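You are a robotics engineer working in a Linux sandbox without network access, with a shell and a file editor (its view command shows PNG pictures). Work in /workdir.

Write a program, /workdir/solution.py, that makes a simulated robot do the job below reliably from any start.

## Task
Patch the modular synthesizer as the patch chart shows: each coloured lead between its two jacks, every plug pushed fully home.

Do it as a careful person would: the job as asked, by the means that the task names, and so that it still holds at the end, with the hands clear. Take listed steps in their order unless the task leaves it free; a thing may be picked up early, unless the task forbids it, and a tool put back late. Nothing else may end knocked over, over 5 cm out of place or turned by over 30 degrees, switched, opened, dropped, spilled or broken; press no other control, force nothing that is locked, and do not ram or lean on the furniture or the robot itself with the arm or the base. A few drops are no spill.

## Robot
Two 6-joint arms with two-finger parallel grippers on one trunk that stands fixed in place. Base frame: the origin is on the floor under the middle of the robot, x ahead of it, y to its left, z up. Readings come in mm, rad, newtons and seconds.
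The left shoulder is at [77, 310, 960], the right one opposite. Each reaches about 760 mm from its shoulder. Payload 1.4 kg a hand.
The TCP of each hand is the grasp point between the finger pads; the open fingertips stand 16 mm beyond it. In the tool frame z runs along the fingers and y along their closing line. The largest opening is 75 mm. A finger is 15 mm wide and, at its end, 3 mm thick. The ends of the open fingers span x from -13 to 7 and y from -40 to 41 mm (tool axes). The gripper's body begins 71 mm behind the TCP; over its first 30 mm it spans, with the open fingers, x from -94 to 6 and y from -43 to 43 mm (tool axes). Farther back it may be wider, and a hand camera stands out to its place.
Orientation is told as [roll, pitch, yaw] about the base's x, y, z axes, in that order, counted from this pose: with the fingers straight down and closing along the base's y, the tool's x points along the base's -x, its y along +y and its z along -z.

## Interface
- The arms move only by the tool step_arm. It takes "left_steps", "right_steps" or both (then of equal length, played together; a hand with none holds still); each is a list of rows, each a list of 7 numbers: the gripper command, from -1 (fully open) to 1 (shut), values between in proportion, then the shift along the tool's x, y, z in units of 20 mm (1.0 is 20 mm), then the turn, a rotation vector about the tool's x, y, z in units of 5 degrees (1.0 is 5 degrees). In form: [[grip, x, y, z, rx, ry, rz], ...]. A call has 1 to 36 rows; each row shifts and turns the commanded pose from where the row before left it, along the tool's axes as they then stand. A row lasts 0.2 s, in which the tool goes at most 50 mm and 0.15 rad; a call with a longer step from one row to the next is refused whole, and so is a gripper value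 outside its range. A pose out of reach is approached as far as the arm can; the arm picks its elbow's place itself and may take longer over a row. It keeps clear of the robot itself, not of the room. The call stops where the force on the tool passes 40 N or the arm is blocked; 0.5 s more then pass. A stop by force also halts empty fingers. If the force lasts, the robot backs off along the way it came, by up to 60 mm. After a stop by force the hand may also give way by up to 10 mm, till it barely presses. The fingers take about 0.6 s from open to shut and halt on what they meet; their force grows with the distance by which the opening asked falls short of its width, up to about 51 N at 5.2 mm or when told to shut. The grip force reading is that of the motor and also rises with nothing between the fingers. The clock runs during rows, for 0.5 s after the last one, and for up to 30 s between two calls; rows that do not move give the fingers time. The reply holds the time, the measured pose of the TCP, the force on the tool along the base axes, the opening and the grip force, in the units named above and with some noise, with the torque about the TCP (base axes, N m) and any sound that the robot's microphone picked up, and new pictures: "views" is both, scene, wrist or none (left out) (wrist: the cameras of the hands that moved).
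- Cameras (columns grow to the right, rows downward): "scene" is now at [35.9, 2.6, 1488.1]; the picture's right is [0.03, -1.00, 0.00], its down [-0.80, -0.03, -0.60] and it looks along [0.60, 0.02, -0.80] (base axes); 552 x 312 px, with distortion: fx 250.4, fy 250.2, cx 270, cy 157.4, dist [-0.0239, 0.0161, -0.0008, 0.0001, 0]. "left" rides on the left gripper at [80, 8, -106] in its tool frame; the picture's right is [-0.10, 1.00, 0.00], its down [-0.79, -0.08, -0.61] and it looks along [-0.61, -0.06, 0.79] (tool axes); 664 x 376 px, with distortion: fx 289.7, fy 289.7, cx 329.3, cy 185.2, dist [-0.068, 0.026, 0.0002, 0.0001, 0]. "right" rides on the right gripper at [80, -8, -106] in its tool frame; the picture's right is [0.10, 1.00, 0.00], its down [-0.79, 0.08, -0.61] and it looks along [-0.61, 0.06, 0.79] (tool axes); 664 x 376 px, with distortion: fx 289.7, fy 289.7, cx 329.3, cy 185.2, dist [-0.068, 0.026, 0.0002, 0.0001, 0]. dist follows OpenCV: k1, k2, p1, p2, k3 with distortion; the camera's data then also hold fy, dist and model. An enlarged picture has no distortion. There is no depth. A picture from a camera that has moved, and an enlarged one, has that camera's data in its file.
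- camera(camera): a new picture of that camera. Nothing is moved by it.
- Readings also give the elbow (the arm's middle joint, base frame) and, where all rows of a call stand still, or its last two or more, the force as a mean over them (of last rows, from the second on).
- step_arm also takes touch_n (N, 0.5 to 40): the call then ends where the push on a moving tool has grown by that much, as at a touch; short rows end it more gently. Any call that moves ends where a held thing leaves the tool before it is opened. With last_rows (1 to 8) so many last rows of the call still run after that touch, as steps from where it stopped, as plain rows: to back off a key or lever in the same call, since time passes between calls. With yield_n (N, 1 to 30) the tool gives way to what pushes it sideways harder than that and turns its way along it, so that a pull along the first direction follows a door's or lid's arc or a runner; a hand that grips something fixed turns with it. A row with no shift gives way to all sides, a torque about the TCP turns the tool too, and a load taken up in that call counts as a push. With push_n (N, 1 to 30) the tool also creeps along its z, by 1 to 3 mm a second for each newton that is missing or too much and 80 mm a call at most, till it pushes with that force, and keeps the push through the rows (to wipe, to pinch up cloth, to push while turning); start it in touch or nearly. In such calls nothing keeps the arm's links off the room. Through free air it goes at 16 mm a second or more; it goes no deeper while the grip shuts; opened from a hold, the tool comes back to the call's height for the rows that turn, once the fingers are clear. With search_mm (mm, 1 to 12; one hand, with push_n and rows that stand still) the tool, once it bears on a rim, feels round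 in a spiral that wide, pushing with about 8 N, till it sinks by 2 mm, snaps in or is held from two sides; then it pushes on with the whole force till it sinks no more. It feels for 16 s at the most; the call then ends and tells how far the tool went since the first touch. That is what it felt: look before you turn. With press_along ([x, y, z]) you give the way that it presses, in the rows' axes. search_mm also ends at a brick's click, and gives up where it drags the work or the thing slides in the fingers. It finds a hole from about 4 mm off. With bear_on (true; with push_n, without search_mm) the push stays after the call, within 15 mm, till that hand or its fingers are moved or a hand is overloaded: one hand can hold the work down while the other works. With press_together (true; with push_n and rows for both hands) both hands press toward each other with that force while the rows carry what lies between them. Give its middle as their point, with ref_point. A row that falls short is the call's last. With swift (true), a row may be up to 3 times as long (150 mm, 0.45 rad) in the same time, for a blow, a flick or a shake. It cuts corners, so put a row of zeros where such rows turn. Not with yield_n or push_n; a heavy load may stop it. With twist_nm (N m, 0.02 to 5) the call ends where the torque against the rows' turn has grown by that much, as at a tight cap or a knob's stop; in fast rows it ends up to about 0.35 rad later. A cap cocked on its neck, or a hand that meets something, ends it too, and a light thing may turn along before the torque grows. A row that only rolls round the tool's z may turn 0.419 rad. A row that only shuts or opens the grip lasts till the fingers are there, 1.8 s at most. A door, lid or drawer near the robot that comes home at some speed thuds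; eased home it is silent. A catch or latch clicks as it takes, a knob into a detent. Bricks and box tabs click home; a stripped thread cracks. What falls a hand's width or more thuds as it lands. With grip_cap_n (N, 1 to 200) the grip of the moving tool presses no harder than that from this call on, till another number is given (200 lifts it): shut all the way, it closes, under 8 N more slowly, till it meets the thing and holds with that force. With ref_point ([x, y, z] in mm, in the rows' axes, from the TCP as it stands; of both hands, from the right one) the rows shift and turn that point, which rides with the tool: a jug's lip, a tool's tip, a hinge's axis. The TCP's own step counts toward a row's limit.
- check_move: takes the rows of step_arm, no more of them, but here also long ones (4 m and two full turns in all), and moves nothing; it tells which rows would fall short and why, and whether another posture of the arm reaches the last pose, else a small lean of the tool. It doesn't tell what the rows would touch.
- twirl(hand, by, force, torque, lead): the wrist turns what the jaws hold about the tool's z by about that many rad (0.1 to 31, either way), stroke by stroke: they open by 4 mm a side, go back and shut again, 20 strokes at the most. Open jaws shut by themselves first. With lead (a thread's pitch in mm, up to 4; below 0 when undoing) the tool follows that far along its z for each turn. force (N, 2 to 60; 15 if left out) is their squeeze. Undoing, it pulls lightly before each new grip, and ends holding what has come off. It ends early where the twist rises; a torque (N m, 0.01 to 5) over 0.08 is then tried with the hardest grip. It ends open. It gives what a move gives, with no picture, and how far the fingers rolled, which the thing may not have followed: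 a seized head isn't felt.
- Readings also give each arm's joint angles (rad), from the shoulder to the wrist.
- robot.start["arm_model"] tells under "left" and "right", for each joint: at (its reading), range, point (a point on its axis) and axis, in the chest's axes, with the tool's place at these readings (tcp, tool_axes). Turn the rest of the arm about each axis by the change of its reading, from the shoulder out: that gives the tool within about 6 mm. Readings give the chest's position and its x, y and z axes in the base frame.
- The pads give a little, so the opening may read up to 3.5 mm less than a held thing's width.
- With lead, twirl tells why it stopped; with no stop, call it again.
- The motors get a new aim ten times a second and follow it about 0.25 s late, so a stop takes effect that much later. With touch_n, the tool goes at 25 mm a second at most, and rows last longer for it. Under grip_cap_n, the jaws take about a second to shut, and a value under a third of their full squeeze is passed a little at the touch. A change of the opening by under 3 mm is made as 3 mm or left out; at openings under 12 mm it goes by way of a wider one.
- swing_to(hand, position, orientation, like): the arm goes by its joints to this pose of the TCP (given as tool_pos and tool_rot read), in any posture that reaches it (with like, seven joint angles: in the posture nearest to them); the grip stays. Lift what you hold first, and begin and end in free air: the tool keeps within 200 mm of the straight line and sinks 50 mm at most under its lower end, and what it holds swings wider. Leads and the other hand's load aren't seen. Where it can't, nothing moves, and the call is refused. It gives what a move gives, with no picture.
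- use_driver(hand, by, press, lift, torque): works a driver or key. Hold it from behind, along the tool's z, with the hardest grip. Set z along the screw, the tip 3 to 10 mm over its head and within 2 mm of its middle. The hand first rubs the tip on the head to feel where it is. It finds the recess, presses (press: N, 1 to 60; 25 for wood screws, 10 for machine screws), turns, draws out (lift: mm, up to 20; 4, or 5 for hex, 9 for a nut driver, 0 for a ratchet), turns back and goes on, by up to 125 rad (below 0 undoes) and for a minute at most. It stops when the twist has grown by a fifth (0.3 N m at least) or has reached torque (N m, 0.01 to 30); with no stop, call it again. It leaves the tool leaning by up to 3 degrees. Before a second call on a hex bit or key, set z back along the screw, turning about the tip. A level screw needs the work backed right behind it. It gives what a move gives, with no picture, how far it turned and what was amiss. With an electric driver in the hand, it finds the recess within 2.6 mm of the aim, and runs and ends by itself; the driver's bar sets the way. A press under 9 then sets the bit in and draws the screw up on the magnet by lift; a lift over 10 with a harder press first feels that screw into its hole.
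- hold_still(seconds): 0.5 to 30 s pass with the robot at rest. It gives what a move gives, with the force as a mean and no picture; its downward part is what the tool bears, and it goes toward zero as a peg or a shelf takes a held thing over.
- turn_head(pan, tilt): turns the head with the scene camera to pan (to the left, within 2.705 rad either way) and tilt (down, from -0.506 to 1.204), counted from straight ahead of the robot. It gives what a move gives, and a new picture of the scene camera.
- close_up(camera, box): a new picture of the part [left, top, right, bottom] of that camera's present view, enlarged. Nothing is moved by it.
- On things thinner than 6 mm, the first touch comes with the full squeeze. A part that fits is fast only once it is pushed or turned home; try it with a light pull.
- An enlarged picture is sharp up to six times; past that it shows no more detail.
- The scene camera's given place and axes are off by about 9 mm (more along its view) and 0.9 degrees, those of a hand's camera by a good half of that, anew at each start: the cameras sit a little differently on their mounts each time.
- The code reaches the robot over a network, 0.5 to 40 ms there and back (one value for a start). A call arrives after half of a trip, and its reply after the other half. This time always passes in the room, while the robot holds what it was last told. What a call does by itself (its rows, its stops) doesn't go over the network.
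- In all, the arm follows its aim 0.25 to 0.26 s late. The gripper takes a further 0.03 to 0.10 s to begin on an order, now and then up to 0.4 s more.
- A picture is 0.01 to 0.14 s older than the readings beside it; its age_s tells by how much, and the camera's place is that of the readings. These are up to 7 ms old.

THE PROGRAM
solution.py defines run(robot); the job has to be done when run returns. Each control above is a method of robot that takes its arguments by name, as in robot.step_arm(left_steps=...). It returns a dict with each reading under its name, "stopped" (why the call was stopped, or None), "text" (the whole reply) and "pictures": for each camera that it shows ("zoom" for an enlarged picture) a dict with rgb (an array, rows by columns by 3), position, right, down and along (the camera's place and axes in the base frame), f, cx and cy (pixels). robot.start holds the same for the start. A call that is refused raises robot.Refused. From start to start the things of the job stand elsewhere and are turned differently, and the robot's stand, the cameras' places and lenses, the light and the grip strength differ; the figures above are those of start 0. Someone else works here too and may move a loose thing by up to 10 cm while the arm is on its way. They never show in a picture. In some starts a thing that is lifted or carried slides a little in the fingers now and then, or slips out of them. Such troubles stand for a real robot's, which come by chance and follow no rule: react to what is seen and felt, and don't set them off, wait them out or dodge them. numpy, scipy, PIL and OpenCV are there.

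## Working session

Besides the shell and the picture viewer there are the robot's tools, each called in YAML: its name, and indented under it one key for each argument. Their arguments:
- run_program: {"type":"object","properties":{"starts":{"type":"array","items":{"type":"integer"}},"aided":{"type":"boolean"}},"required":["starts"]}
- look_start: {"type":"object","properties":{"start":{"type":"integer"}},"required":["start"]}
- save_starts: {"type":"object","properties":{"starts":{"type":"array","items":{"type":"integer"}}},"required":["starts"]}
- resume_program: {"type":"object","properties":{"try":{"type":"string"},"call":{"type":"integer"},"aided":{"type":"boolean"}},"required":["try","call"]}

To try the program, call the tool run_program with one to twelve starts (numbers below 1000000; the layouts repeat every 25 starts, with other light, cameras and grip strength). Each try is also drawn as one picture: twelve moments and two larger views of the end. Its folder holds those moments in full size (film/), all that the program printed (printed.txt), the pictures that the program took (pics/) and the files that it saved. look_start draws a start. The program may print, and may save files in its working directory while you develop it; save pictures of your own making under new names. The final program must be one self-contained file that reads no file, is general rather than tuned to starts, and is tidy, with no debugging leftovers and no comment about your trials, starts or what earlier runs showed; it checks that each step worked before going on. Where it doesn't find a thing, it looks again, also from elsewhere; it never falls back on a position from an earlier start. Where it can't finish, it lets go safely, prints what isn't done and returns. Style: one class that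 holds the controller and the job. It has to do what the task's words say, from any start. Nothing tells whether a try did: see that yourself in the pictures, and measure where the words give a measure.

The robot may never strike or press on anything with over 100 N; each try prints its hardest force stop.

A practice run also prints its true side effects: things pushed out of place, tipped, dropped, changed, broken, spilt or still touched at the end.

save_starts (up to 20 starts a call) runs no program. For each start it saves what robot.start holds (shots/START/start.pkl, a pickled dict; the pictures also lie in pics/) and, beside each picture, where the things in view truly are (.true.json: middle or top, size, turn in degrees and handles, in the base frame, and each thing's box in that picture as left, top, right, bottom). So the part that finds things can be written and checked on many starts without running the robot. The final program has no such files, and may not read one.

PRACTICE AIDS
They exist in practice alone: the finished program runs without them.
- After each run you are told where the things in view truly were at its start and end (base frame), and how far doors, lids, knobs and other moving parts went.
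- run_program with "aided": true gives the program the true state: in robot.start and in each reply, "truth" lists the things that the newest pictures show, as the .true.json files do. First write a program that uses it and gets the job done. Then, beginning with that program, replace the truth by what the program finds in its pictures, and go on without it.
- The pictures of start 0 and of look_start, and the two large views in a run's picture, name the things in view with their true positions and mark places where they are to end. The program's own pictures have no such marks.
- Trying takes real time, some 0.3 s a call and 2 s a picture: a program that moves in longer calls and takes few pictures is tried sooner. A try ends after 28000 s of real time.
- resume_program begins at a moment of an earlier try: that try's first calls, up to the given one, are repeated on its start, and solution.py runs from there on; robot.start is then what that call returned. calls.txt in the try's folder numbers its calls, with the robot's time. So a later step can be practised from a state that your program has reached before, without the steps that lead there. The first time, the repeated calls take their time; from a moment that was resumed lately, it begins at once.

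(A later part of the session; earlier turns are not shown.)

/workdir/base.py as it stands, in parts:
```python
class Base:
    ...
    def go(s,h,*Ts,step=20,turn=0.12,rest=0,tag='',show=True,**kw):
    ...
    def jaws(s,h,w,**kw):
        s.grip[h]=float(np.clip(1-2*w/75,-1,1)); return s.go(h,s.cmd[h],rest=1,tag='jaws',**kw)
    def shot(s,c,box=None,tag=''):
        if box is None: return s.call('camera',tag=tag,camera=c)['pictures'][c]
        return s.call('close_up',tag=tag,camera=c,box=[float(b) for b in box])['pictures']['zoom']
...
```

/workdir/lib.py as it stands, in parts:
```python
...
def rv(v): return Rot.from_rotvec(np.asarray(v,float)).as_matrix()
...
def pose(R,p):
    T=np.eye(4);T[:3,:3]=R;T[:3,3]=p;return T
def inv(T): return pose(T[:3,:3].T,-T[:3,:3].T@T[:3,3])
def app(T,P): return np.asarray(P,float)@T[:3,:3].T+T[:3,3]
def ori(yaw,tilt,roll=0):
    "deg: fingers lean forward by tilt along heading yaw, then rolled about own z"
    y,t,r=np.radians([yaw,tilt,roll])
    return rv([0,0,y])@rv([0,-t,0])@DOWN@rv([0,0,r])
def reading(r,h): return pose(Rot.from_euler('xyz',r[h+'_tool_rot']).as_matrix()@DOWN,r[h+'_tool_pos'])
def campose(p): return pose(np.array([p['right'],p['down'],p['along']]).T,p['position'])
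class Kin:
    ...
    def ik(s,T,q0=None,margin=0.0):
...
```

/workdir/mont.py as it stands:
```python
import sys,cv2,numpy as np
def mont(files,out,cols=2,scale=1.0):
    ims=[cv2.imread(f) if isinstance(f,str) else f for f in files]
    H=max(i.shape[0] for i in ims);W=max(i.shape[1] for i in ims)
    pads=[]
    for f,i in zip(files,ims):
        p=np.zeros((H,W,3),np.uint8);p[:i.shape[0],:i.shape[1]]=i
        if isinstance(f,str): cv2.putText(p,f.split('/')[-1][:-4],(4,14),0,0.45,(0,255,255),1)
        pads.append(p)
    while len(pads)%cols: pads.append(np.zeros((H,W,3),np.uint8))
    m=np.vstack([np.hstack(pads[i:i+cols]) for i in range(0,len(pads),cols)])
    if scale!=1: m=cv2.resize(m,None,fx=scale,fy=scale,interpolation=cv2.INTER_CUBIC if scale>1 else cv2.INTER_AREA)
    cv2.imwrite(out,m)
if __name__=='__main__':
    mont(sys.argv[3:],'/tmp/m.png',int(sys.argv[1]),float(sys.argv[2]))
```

View /tmp/m.png

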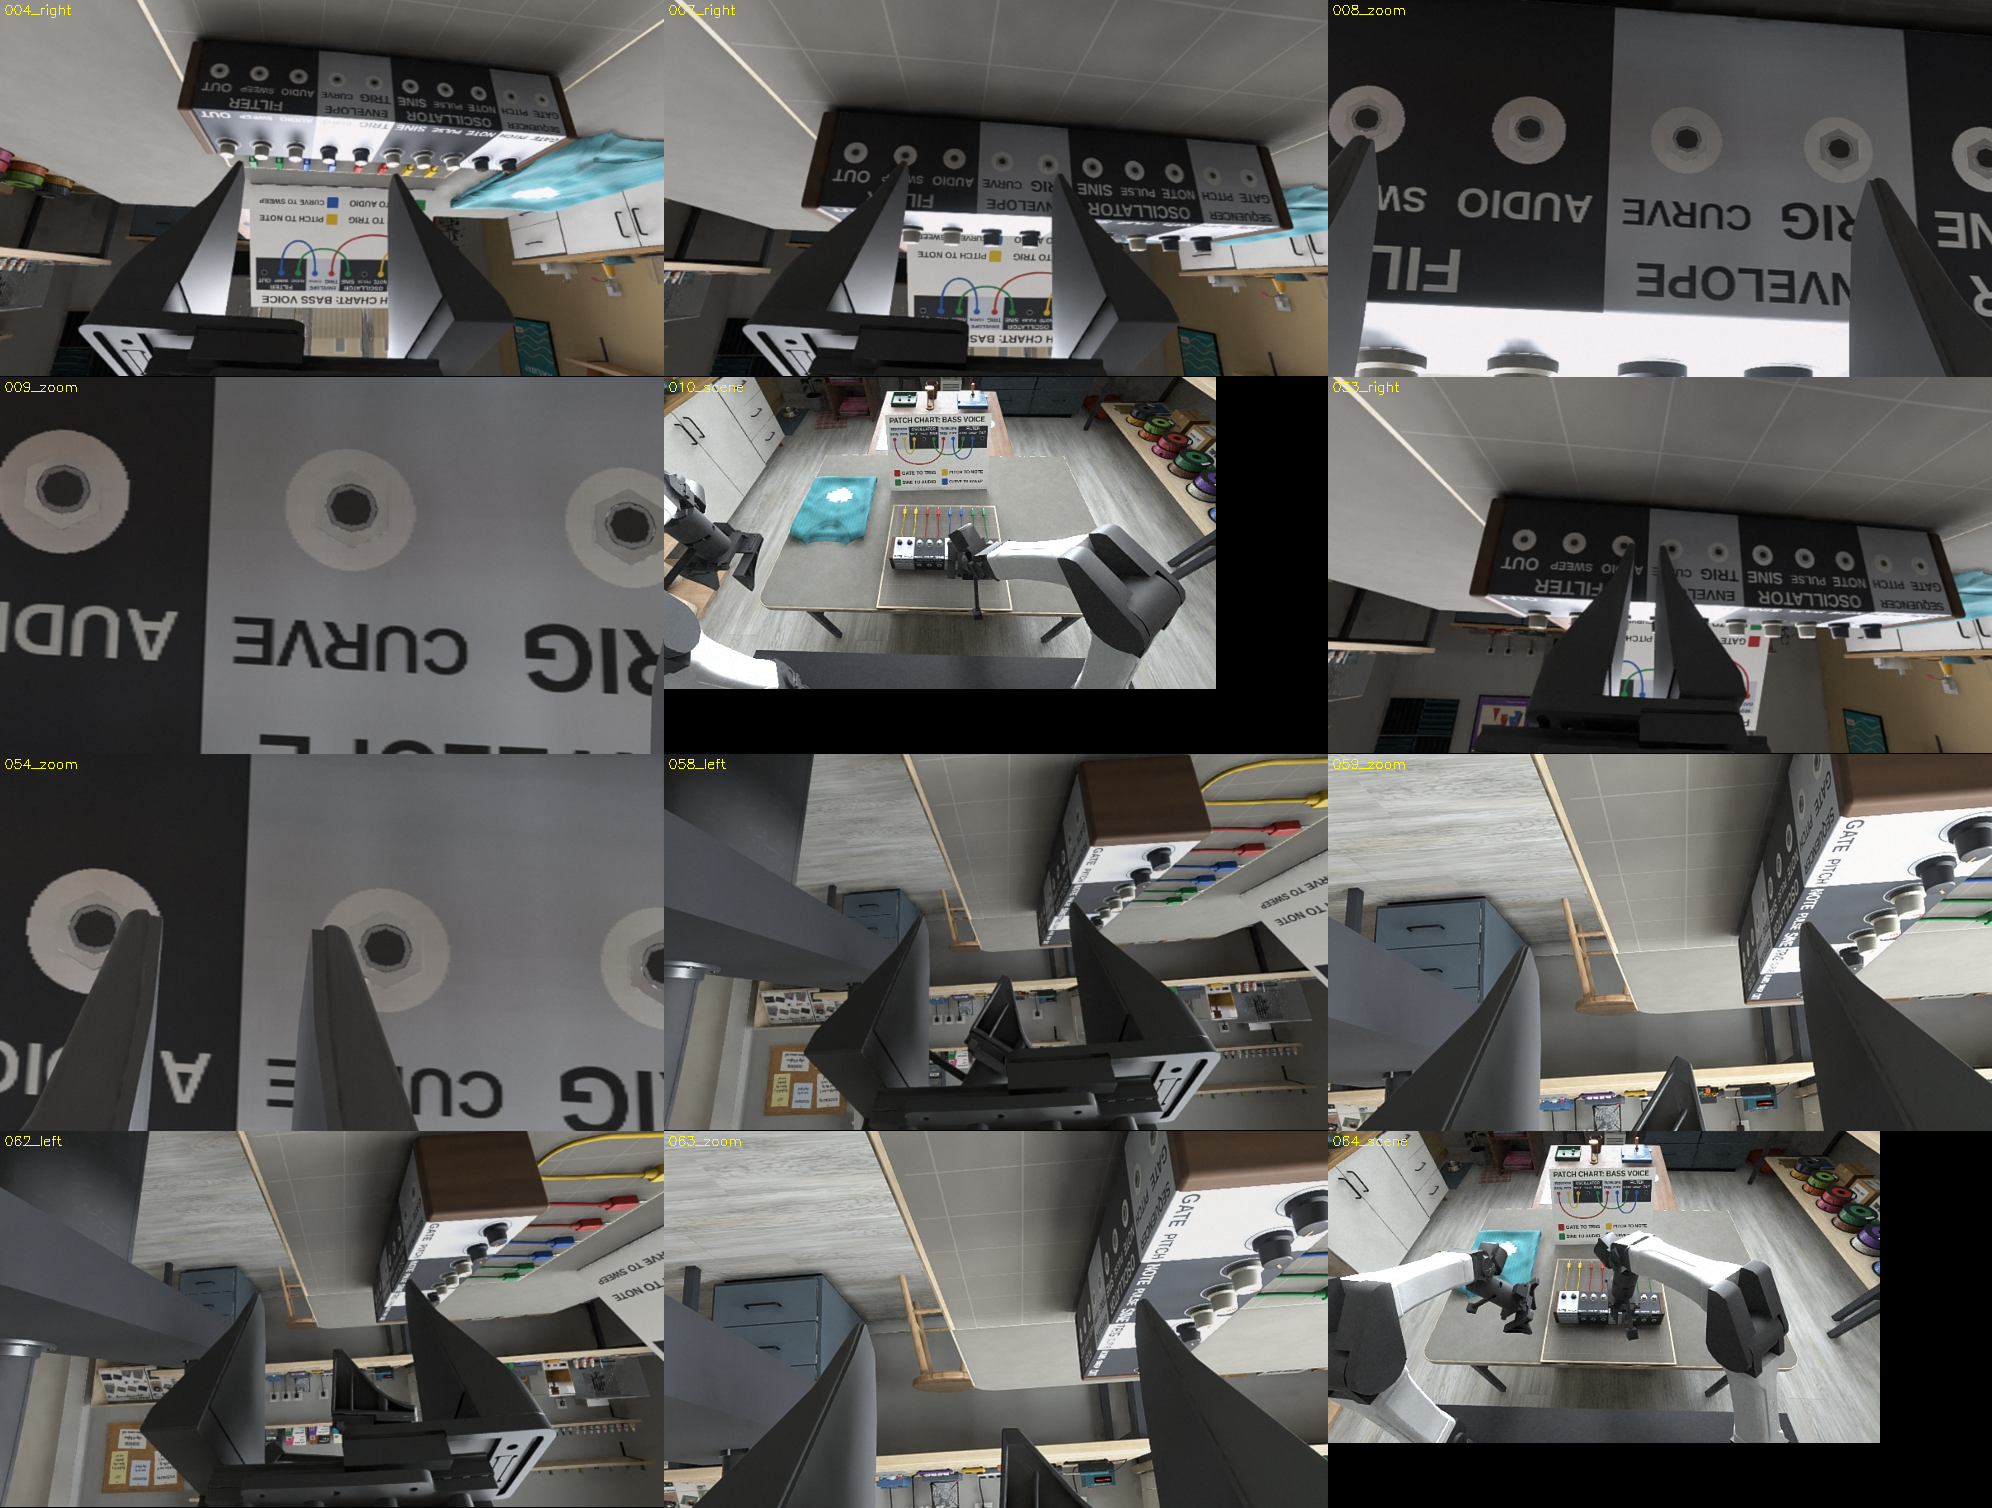

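```bash
cd /workdir; cat > e2.py <<'EOF'
def job(b):
    h='right'
    b.go(h,pose(ori(0,30),[380,-20,880]),rest=1)
    b.go(h,pose(ori(0,30),[370,-20,820]),rest=2);b.shot(h,tag='A')
    for x in (100,250,400): b.shot(h,[x,90,x+170,260],tag='A')
    b.go(h,pose(ori(0,10),[430,-20,900]),rest=2);b.shot(h,tag='B')
    for x in (100,250,400): b.shot(h,[x,60,x+170,230],tag='B')
    b.go(h,pose(ori(0,0),[400,-60,960]),rest=1)
    b.jaws(h,12)
    b.go('left',pose(ori(-90,50),[380,220,1040]),rest=1)
    p=b.shot('left',tag='G')
    b.shot('left',[230,40,460,260],tag='G')
    b.go(h,pose(ori(0,0),[400,0,960]),rest=1)
    b.go('left',pose(ori(-90,45),[400,150,1080]),rest=1)
    p=b.shot('left',tag='G2')
    b.shot('left',[230,40,460,260],tag='G2')
    b.go('left',pose(ori(0,0),[270,450,1000]),rest=1)
    b.go(h,pose(ori(90,80,-90),[330,-20,1150]),rest=1)
    b.shot('scene');b.shot('scene',[230,100,400,260])
    b.go(h,pose(ori(90,80,0),[330,-20,1150]),rest=1)
    b.shot('scene');b.shot('scene',[230,100,400,260])
EOF
cat lib.py base.py e2.py > solution.py
```

```text
(no output)
```

run_program:
  starts: [0]

```text
start 0: the program ran to its end; ended at 30 s after 27 calls; force stops 0; side effects: none; picture: runs/005_start0/film.png
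truly, at the start (base frame, mm): red patch lead middle [625.0, 25.0, 752.0]; patch plug middle [710.0, 47.0, 755.0], turned -90.0 degrees; patch plug middle [710.0, 3.0, 755.0], turned -90.0 degrees; yellow patch lead middle [625.0, 115.0, 752.0]; patch plug middle [710.0, 137.0, 755.0], turned -90.0 degrees; patch plug middle [710.0, 93.0, 755.0], turned -90.0 degrees; green patch lead middle [625.0, -155.0, 752.0]; patch plug middle [710.0, -133.0, 755.0], turned -90.0 degrees; patch plug middle [710.0, -177.0, 755.0], turned -90.0 degrees; blue patch lead middle [625.0, -65.0, 752.0]; patch plug middle [710.0, -43.0, 755.0], turned -90.0 degrees; patch plug middle [710.0, -87.0, 755.0], turned -90.0 degrees; modular synthesizer middle [492.0, -20.0, 791.0], turned -90.0 degrees; synthesizer work board middle [535.0, -20.0, 744.0], turned -90.0 degrees
truly, at the end (base frame, mm): red patch lead middle [625.0, 25.0, 752.0]; patch plug middle [710.0, 47.0, 755.0], turned -90.0 degrees; patch plug middle [710.0, 3.0, 755.0], turned -90.0 degrees; yellow patch lead middle [625.0, 115.0, 752.0]; patch plug middle [710.0, 137.0, 755.0], turned -90.0 degrees; patch plug middle [710.0, 93.0, 755.0], turned -90.0 degrees; green patch lead middle [625.0, -155.0, 752.0]; patch plug middle [710.0, -133.0, 755.0], turned -90.0 degrees; patch plug middle [710.0, -177.0, 755.0], turned -90.0 degrees; blue patch lead middle [625.0, -65.0, 752.0]; patch plug middle [710.0, -43.0, 755.0], turned -90.0 degrees; patch plug middle [710.0, -87.0, 755.0], turned -90.0 degrees; modular synthesizer middle [492.0, -20.0, 791.0], turned -90.0 degrees
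1  right t 3.0 pos [379.8 -21.  878.7] err [-0.2 -1.  -1.3] [-0.3  0.6  0.4] F [-1.5, -1.1, 0.0] w 75.0 0.0
2  right t 4.7 pos [371.1 -19.  820.7] err [1.1 1.  0.7] [ 0.2 -0.2  0. ] F [0.9, 0.1, 1.2] w 75.0 0.0
7  right t 6.8 pos [428.9 -20.2 901.9] err [-1.1 -0.2  1.9] [-0.2 -0.7 -0.1] F [-7.9, -6.7, -1.9] w 75.0 0.1
12  right t 8.5 pos [399.7 -59.8 956.5] err [-0.3  0.2 -3.5] [-0.3 -0.2 -0.2] F [6.4, 5.7, 1.8] w 75.0 0.1
13 jaws right t 9.9 pos [399.6 -59.5 957.8] err [-0.4  0.5 -2.2] [ 0.  -0.2  0.2] F [0.7, 1.4, 0.0] w 12.3 0.1
14  left t 13.6 pos [ 377.9  220.3 1038.3] err [-2.1  0.3 -1.7] [0.5 0.1 0.6] F [-1.3, 0.6, -0.7] w 75.0 0.1
17  right t 14.4 pos [399.6 -59.6 957.9] err [ -0.4 -59.6  -2.1] [ 0.  -0.2  0.2] F [1.5, 1.6, -0.1] w 12.3 0.0
18  left t 16.2 pos [ 399.6  149.8 1081.8] err [-0.4 -0.2  1.8] [-0.5 -0.3 -0. ] F [-3.0, 1.2, -2.4] w 75.0 0.0
21  left t 20.4 pos [268.7 449.1 999.5] err [-1.3 -0.9 -0.5] [-0.4 -0.2 -0.4] F [-3.5, -3.5, -2.9] w 75.0 0.1
22  right t 26.4 pos [ 325.6  -79.7 1142.6] err [ -4.4 -59.7  -7.4] [ 0.2  1.7 -2.3] F [-1.9, 2.1, -1.3] w 12.3 0.1
25  right t 30.0 pos [ 325.6  -78.7 1143.6] err [ -4.4 -58.7  -6.4] [ 0.3  1.2 -2. ] F [-1.4, 0.5, -2.1] w 12.3 0.1
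```

```bash
cd /workdir; d=$(ls -d runs/* | tail -1); python3 mont.py 3 1 $(ls $d/pics/*.png | tail -n +4 | tail -8); ls $d/pics/*.png
```

```text
runs/005_start0/pics/000_left.png
runs/005_start0/pics/000_right.png
runs/005_start0/pics/000_scene.png
runs/005_start0/pics/003_right.png
runs/005_start0/pics/004_zoom.png
runs/005_start0/pics/005_zoom.png
runs/005_start0/pics/006_zoom.png
runs/005_start0/pics/009_right.png
runs/005_start0/pics/010_zoom.png
runs/005_start0/pics/011_zoom.png
runs/005_start0/pics/012_zoom.png
runs/005_start0/pics/017_left.png
runs/005_start0/pics/018_zoom.png
runs/005_start0/pics/021_left.png
runs/005_start0/pics/022_zoom.png
runs/005_start0/pics/027_scene.png
runs/005_start0/pics/028_zoom.png
runs/005_start0/pics/030_scene.png
runs/005_start0/pics/031_zoom.png
```

View /tmp/m.png

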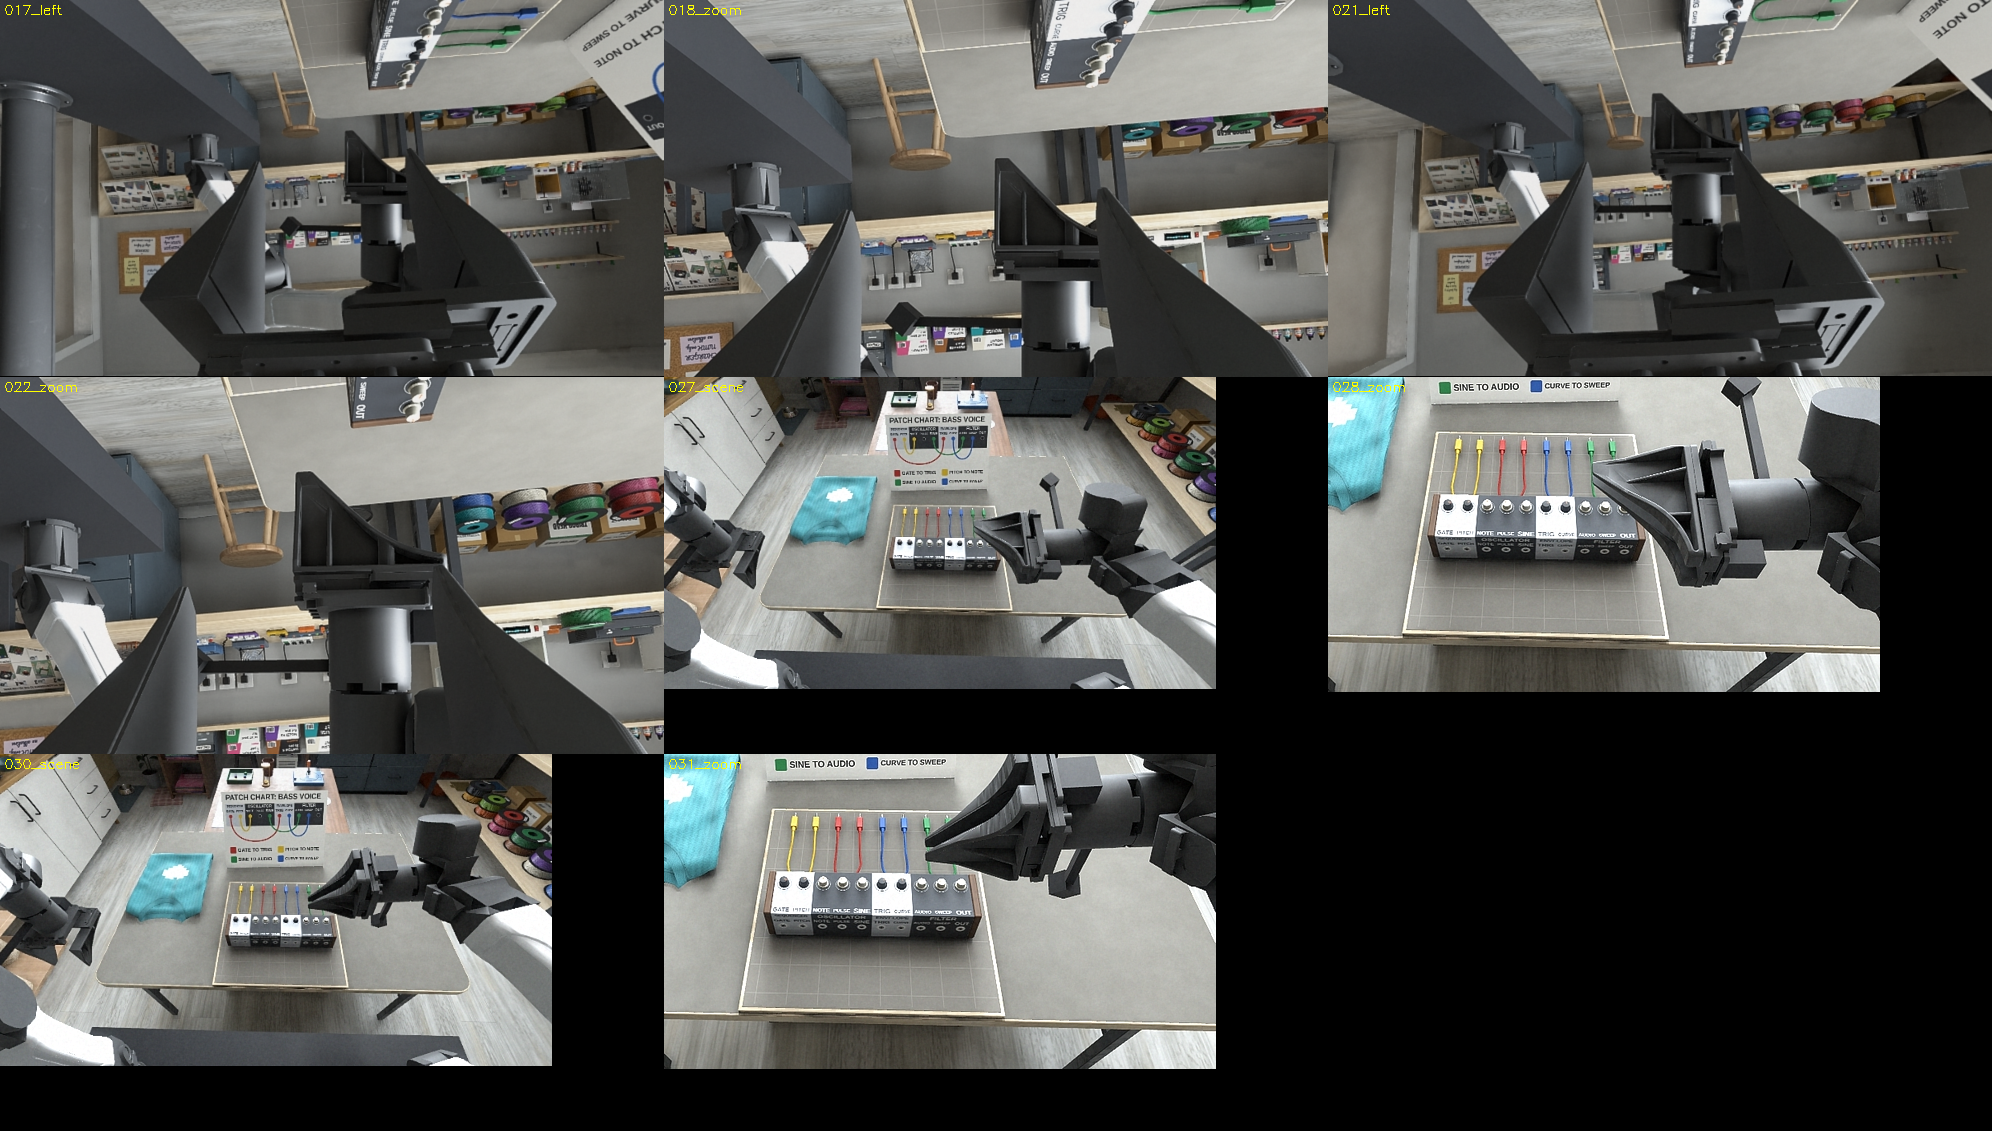

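```bash
cd /workdir; python3 - <<'EOF'
from lib import *
L=pickle.load(open('runs/005_start0/log.pkl','rb'))
for e in L['log']:
    if e['n'] in (12,17): print(e['r']['text']); print(e['r']['stopped'], [k for k in e['r']]); print()
K=Kin(L['start'],'right')
for y in (-60,-40,-20,0): 
    q,e=K.ik(pose(ori(0,0),[400,y,960])); print(q.round(2),e)
EOF
d=runs/005_start0/pics; python3 mont.py 4 1 $d/003_right.png $d/00[456]_zoom.png $d/009_right.png $d/01[012]_zoom.png
```

```text
time: 8.5
left_tool_pos: [266.3, 454.1, 994.4]
left_tool_rot: [0.014, -0.002, 0.002]
left_ft_force: [0.7, -0.1, 0.2]
left_moment: [0.01, -0.02, 0.01]
left_gripper_width: 75.0
left_grasp_force: 0.1
left_joint angles: [-0.546, 0.075, 0.0, 1.689, 1.368, 1.583, -0.545]
left_elbow: [94.1, 320.8, 1222.8]
right_tool_pos: [399.7, -59.8, 956.5]
right_tool_rot: [-0.005, -0.003, -0.003]
right_ft_force: [6.4, 5.7, 1.8]
right_moment: [-0.04, 0.03, -0.08]
right_gripper_width: 75.0
right_grasp_force: 0.1
right_joint angles: [0.562, 0.777, 0.0, 0.843, 1.524, 1.578, 0.565]
right_elbow: [233.1, -191.1, 1148.1]
right joints allow a turn about the tool's z of: [1.396, 0.0]
chest position: [0.1, 0.1, 959.8]
chest axes: [[1.0, 0.0, 0.0], [0.0, 1.0, 0.0], [0.0, 0.0, 1.0]]
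head pan, tilt: [0.031, 0.923]
None ['stopped', 'text', 'time', 'left_tool_pos', 'left_tool_rot', 'left_ft_force', 'left_moment', 'left_gripper_width', 'left_grasp_force', 'left_joint angles', 'left_elbow', 'right_tool_pos', 'right_tool_rot', 'right_ft_force', 'right_moment', 'right_gripper_width', 'right_grasp_force', 'right_joint angles', 'right_elbow', "right joints allow a turn about the tool's z of", 'chest position', 'chest axes', 'head pan, tilt', 'pictures']

time: 14.4
left_tool_pos: [377.9, 220.3, 1038.3]
left_tool_rot: [-0.002, -0.864, -1.558]
left_ft_force: [-1.0, 0.3, -1.9]
left_moment: [0.06, 0.01, 0.0]
left_gripper_width: 75.0
left_grasp_force: 0.0
left_joint angles: [-0.058, 0.199, 0.0, 1.473, 1.525, 0.707, -1.644]
left_elbow: [131.9, 303.9, 1219.1]
right_tool_pos: [399.6, -59.6, 957.9]
right_tool_rot: [0.0, -0.003, 0.003]
right_ft_force: [1.5, 1.6, -0.1]
right_moment: [-0.02, -0.01, -0.04]
right_gripper_width: 12.3
right_grasp_force: 0.0
right_joint angles: [0.562, 0.775, 0.0, 0.836, 1.527, 1.573, 0.557]
right_elbow: [232.9, -191.2, 1149.0]
right hand out of reach, approached as far as the arm can: row 1 (row 1: joint 4 at its end (1 is at the shoulder); short by 21.0 mm and 0.0 rad)
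right joints allow a turn about the tool's z of: [1.396, -0.175]
chest position: [0.1, 0.1, 959.8]
chest axes: [[1.0, 0.0, 0.0], [0.0, 1.0, 0.0], [0.0, 0.0, 1.0]]
head pan, tilt: [0.031, 0.923]
None ['stopped', 'text', 'time', 'left_tool_pos', 'left_tool_rot', 'left_ft_force', 'left_moment', 'left_gripper_width', 'left_grasp_force', 'left_joint angles', 'left_elbow', 'right_tool_pos', 'right_tool_rot', 'right_ft_force', 'right_moment', 'right_gripper_width', 'right_grasp_force', 'right_joint angles', 'right_elbow', 'right hand out of reach, approached as far as the arm can', "right joints allow a turn about the tool's z of", 'chest position', 'chest axes', 'head pan, tilt', 'pictures']

[0.56 0.78 0.82 1.54 1.57 0.56] 2.4377860170537873
[0.6  0.87 0.66 1.54 1.57 0.6 ] 24.75288710368001
[0.63 1.08 0.21 1.54 1.57 0.63] 82.84233039445931
[0.66 1.17 0.07 1.54 1.57 0.66] 43.01910366760561
```

View /tmp/m.png

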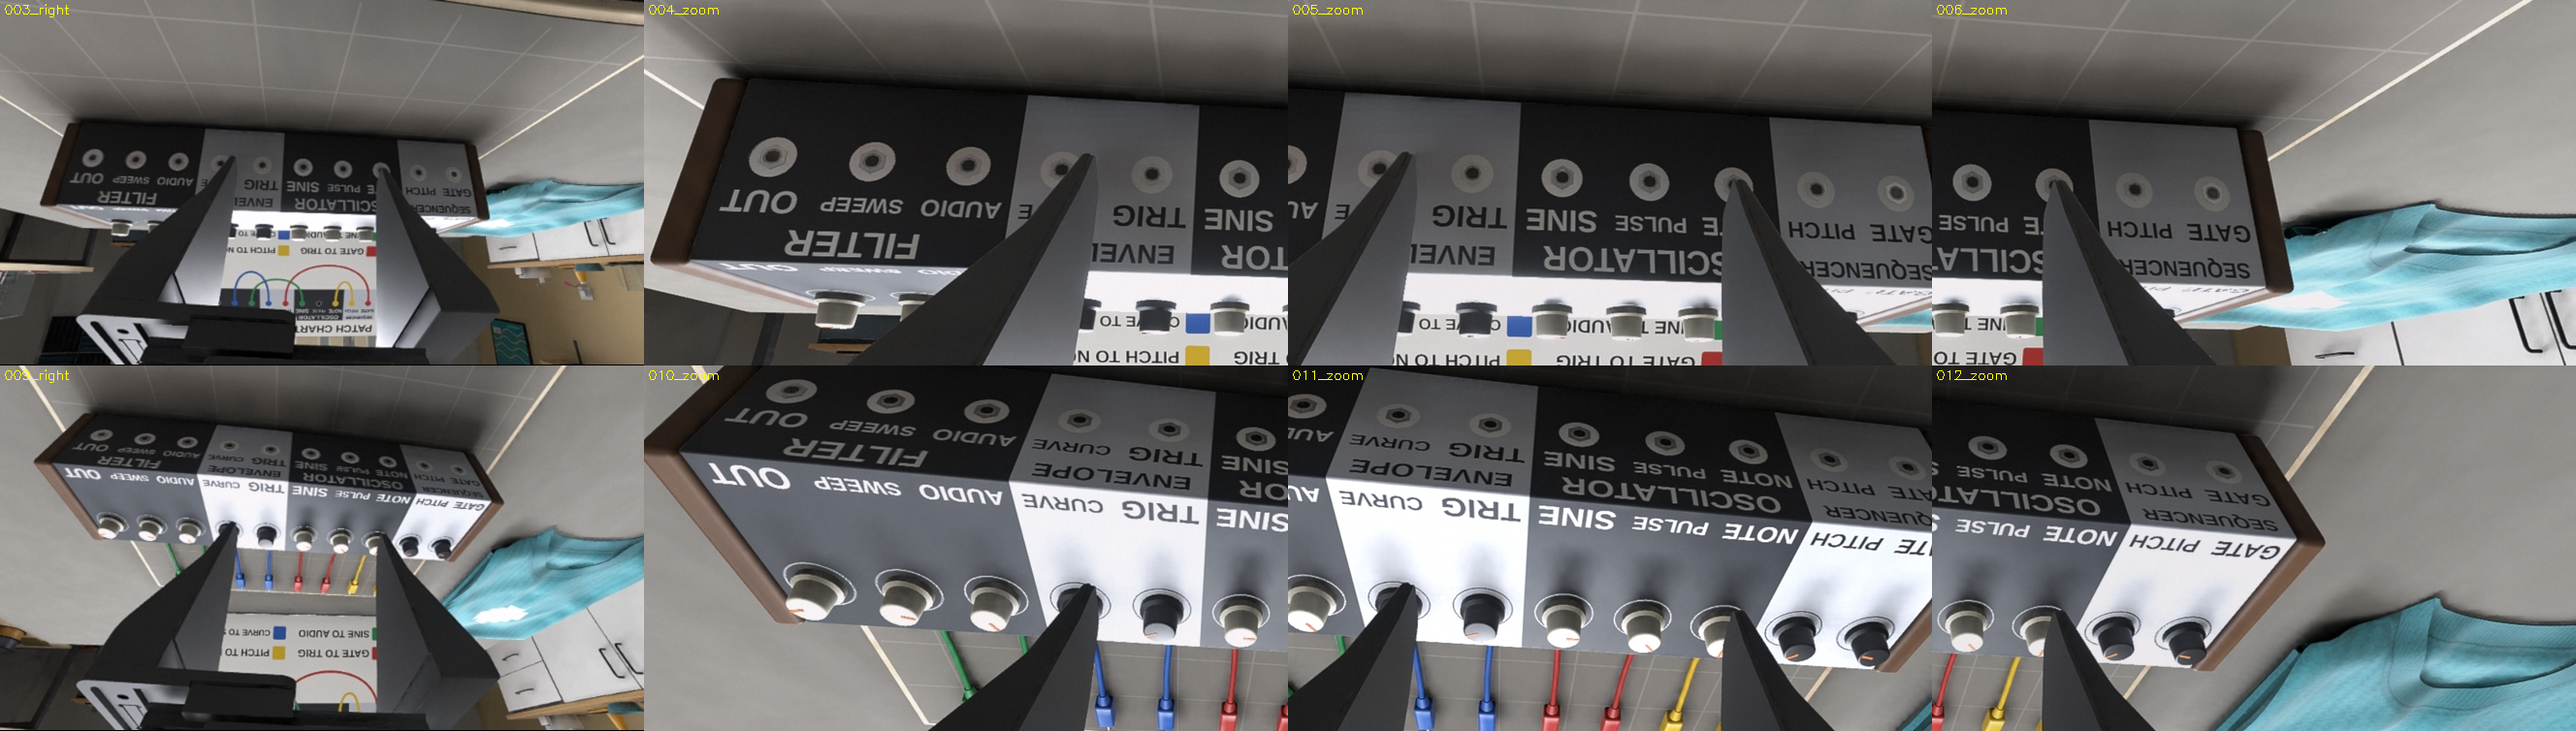

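```bash
cd /workdir; cat > ba.py <<'EOF'
from lib import *
np.set_printoptions(precision=2,suppress=True,linewidth=200)
L=pickle.load(open('runs/005_start0/log.pkl','rb'))['log']
Z=[e['r']['pictures']['zoom'] for e in L if e['name']=='close_up']
s=2576/2656
# synth frame: origin panel face, middle, board level; x into the synth, y left
def J(i): return lambda g:[-g['nut'],(4.5-i)*g['p'],g['jz']]
def Bd(k,top): return lambda g:[0,(5-k)*g['p'],g['H'] if top else g['z0']]
def Bk(k): return lambda g:[g['D'],(5-k)*g['p'],g['H']]
obs=[(0,0,J(9),773,157),(0,0,J(8),872,161),(0,0,J(7),969,166),(0,0,J(5),1152,174),(0,0,J(4),1239,178),(0,0,Bd(7,0),1028,96),(0,0,Bd(5,0),1199,105),(0,0,Bd(5,1),1191,274),(0,0,Bd(10,0),749,79),(0,0,Bd(10,1),687,260),
(0,2,J(1),2135,190),(0,2,J(0),2213,194),(0,2,Bd(2,0),2089,120),(0,2,Bd(0,0),2237,128),(0,2,Bd(0,1),2266,288),
(1,3,J(9),791,390),(1,3,J(8),891,400),(1,3,J(7),987,411),(1,3,J(6),1079,420),(1,3,J(5),1169,429),(1,3,Bd(10,1),679,452),(1,3,Bd(7,1),1010,481),(1,3,Bd(5,1),1208,498),(1,3,Bk(5),1200,646),(1,3,Bd(7,0),1052,374),(1,3,Bd(5,0),1216,392),
(1,5,Bd(2,1),2131,521),(1,5,Bd(0,1),2297,538),(1,5,Bk(0),2195,670),(1,5,J(1),2147,463),(1,5,J(0),2223,471),(1,5,Bd(0,0),2240,434)]
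S=pose(np.eye(3),[450,-20,749])
C0=[inv(S)@campose(Z[0]),inv(S)@campose(Z[3])]
def unpack(x):
    g=dict(p=33.,z0=0.,nut=x[12],jz=x[13],H=x[14],D=x[15])
    return g,[C0[k]@pose(rv(x[6*k:6*k+3]),x[6*k+3:6*k+6]) for k in range(2)]
def res(x):
    g,C=unpack(x);o=[]
    for k,z,f,u,v in obs:
        P=app(inv(C[k]),f(g));p=Z[z]
        o+=[P[0]/P[2]*p['f']+p['cx']-(u/s-664*(z%3+1)),P[1]/P[2]*p['f']+p['cy']-(v/s-377*(z//3))]
    return np.array(o)
r=least_squares(res,np.r_[np.zeros(12),0,30,68,85]);g,C=unpack(r.x);print(g,np.degrees(r.x[[0,1,2,6,7,8]]),r.x[[3,4,5,9,10,11]]);print(res(r.x))
def rect(p,Cam,o,u,v,w,h,k):
    a,b=np.meshgrid(np.arange(w*k)/k,np.arange(h*k)/k)
    P=app(inv(Cam),np.array(o)+a[...,None]*u+b[...,None]*v)
    return cv2.remap(p['rgb'][...,::-1],(P[...,0]/P[...,2]*p['f']+p['cx']).astype('f'),(P[...,1]/P[...,2]*p['f']+p['cy']).astype('f'),cv2.INTER_CUBIC)
ims=[]
for zs,Cm,o,v in (((0,1,2),C[0],[0,190,80],[0,0,-1]),((3,4,5),C[1],[0,190,80],[0,0,-1]),((3,4,5),C[1],[90,190,g['H']],[-1,0,0])):
    im=np.max([rect(Z[z],Cm,o,np.array([0,-1,0]),np.array(v),380,90,5) for z in zs],0)
    im=np.clip((im/255.)**0.7*255,0,255).astype('uint8')
    im[::50,::5]=(0,255,0);im[::5,::50]=(0,255,0)
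    ims.append(im)
cv2.imwrite('/tmp/m.png',np.vstack(ims))
EOF
python3 ba.py
```

```text
{'p': 33.0, 'z0': 0.0, 'nut': np.float64(0.6302510986923525), 'jz': np.float64(30.48792947264715), 'H': np.float64(68.28899804968411), 'D': np.float64(83.83023460576223)} [-2.95  2.37  1.62 -3.14  2.8   0.53] [ 14.45 -10.95  -8.18  12.67 -15.26  -3.75]
[-0.32 -0.49  0.06  0.2  -0.72 -0.3  -0.06  0.35  0.63  0.47 -0.55 -0.53  0.87  0.72  0.03  0.74 -0.3  -0.03  0.84 -0.35 -0.17 -0.08 -0.36 -0.43 -1.15 -0.12  0.23  0.75  0.84 -0.79  1.74  0.85  0.52
  0.87  0.1  -0.47  0.64 -0.07  0.22  0.03 -0.72 -1.28 -2.67 -0.74 -0.31  0.25  0.4   0.17 -0.28  0.7   0.36  0.63 -0.29  2.08  2.51  0.15 -2.67 -2.37  1.48 -0.16  2.26 -0.38 -3.69 -0.62]
```

View /tmp/m.png

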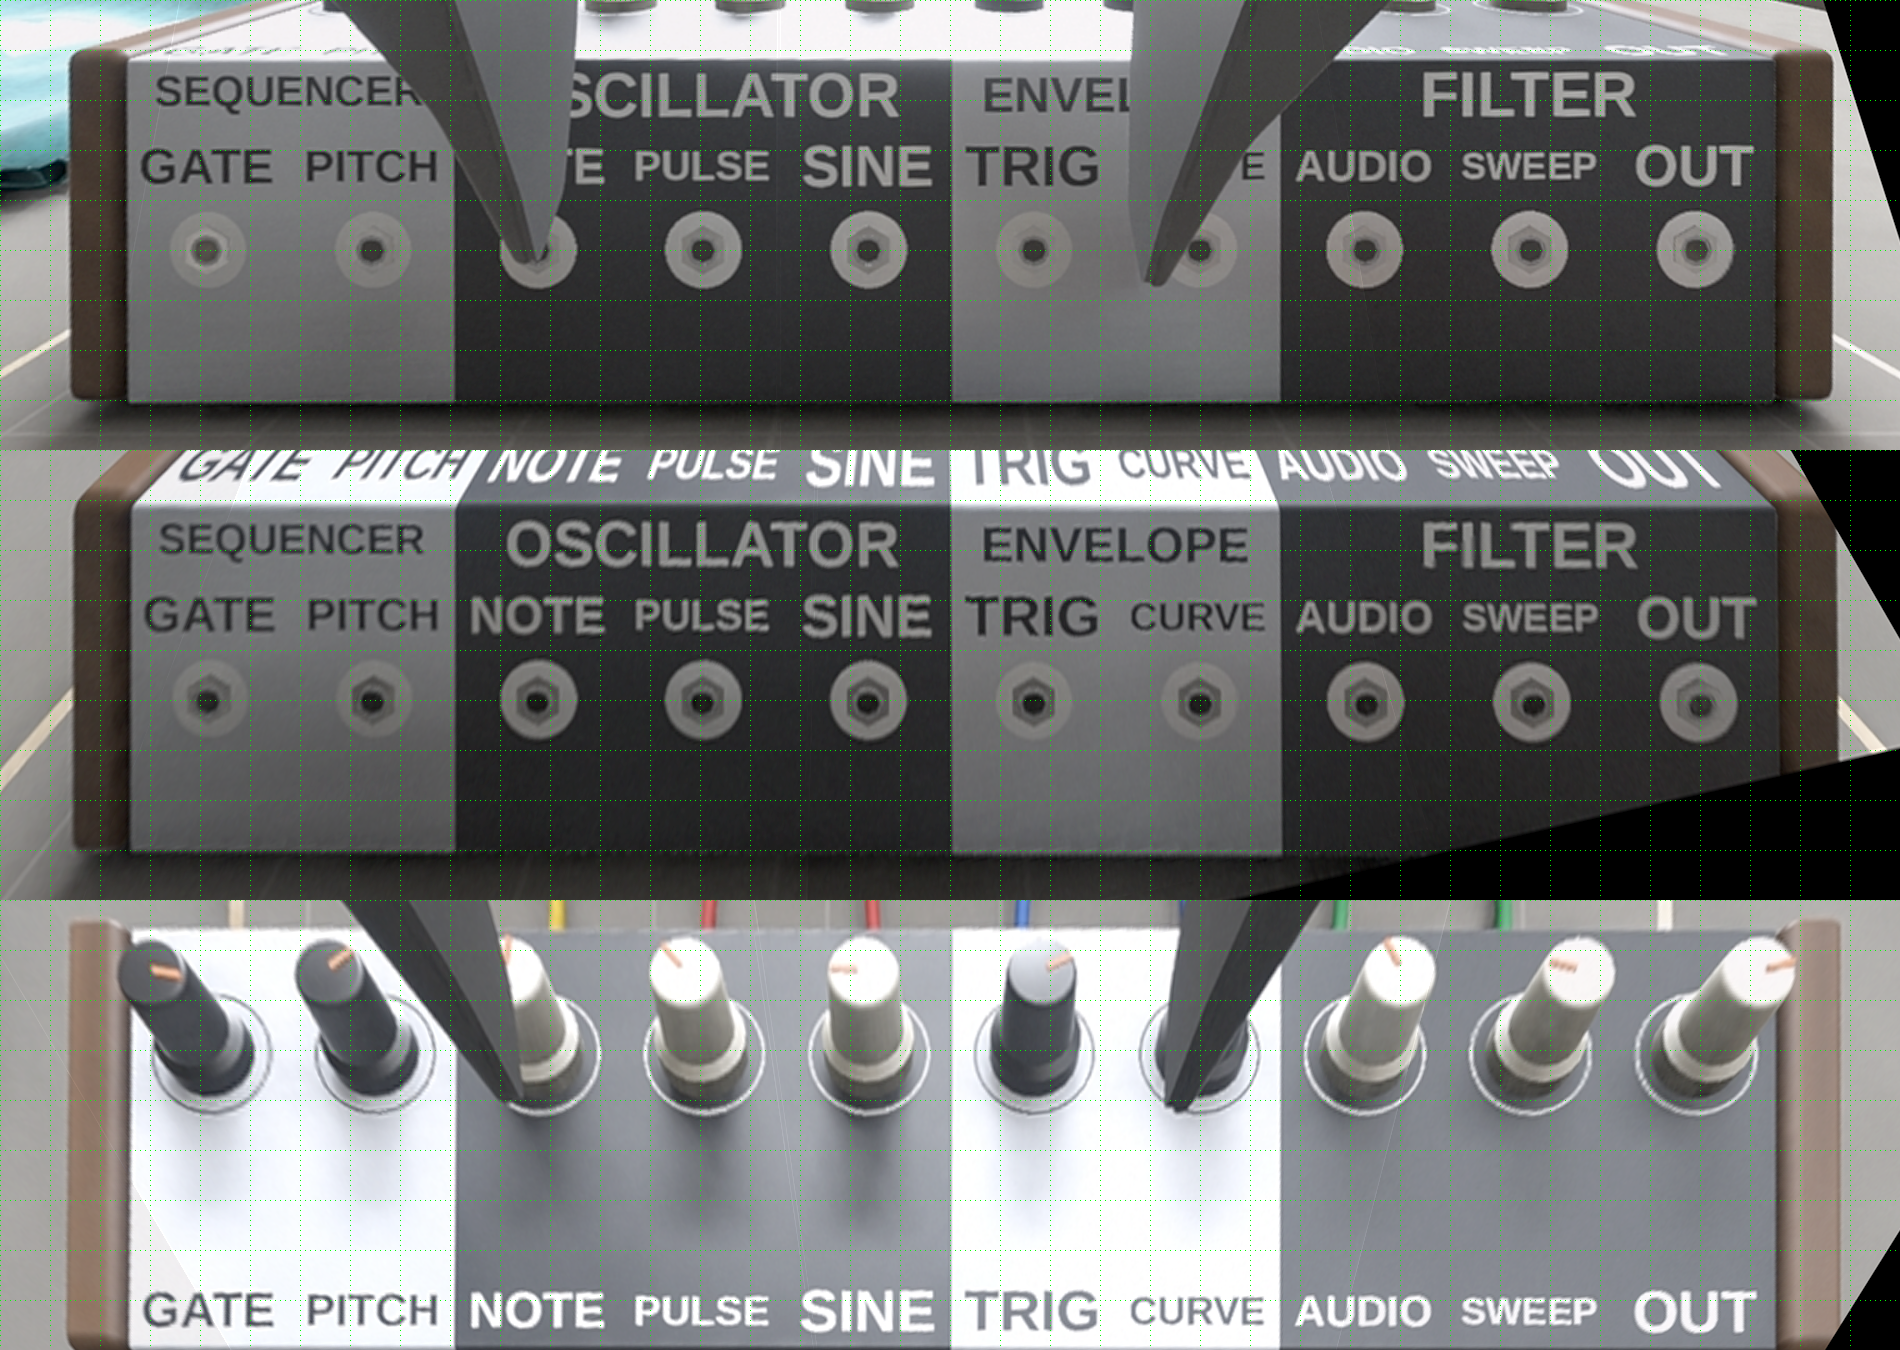

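```bash
cd /workdir; python3 - <<'EOF'
from lib import *
L=pickle.load(open('runs/005_start0/log.pkl','rb'))['log']
E=[e for e in L if e['name']=='close_up']
ims=[]
for e,pl in ((E[7],'xz'),(E[8],'xz'),(E[9],'yz')):
    p=e['r']['pictures']['zoom'];T=reading(e['state'],'right');k=4
    a,b=np.meshgrid(np.arange(-130*k,130*k)/k,np.arange(-200*k,50*k)/k)
    P=np.stack([a,0*a,b],-1) if pl=='xz' else np.stack([0*a,a,b],-1)
    P=app(inv(campose(p))@T,P)
    im=cv2.remap(p['rgb'][...,::-1],(P[...,0]/P[...,2]*p['f']+p['cx']).astype('f'),(P[...,1]/P[...,2]*p['f']+p['cy']).astype('f'),cv2.INTER_CUBIC)
    im=np.clip((im/255.)**0.6*255,0,255).astype('uint8')
    im[::40,::4]=(0,255,0);im[::4,::40]=(0,255,0);im[800,:]=(0,0,255);im[:,520]=(0,0,255)
    ims.append(im)
cv2.imwrite('/tmp/m.png',cv2.resize(np.hstack(ims),None,fx=.62,fy=.62,interpolation=cv2.INTER_AREA))
EOF
```

```text
(no output)
```

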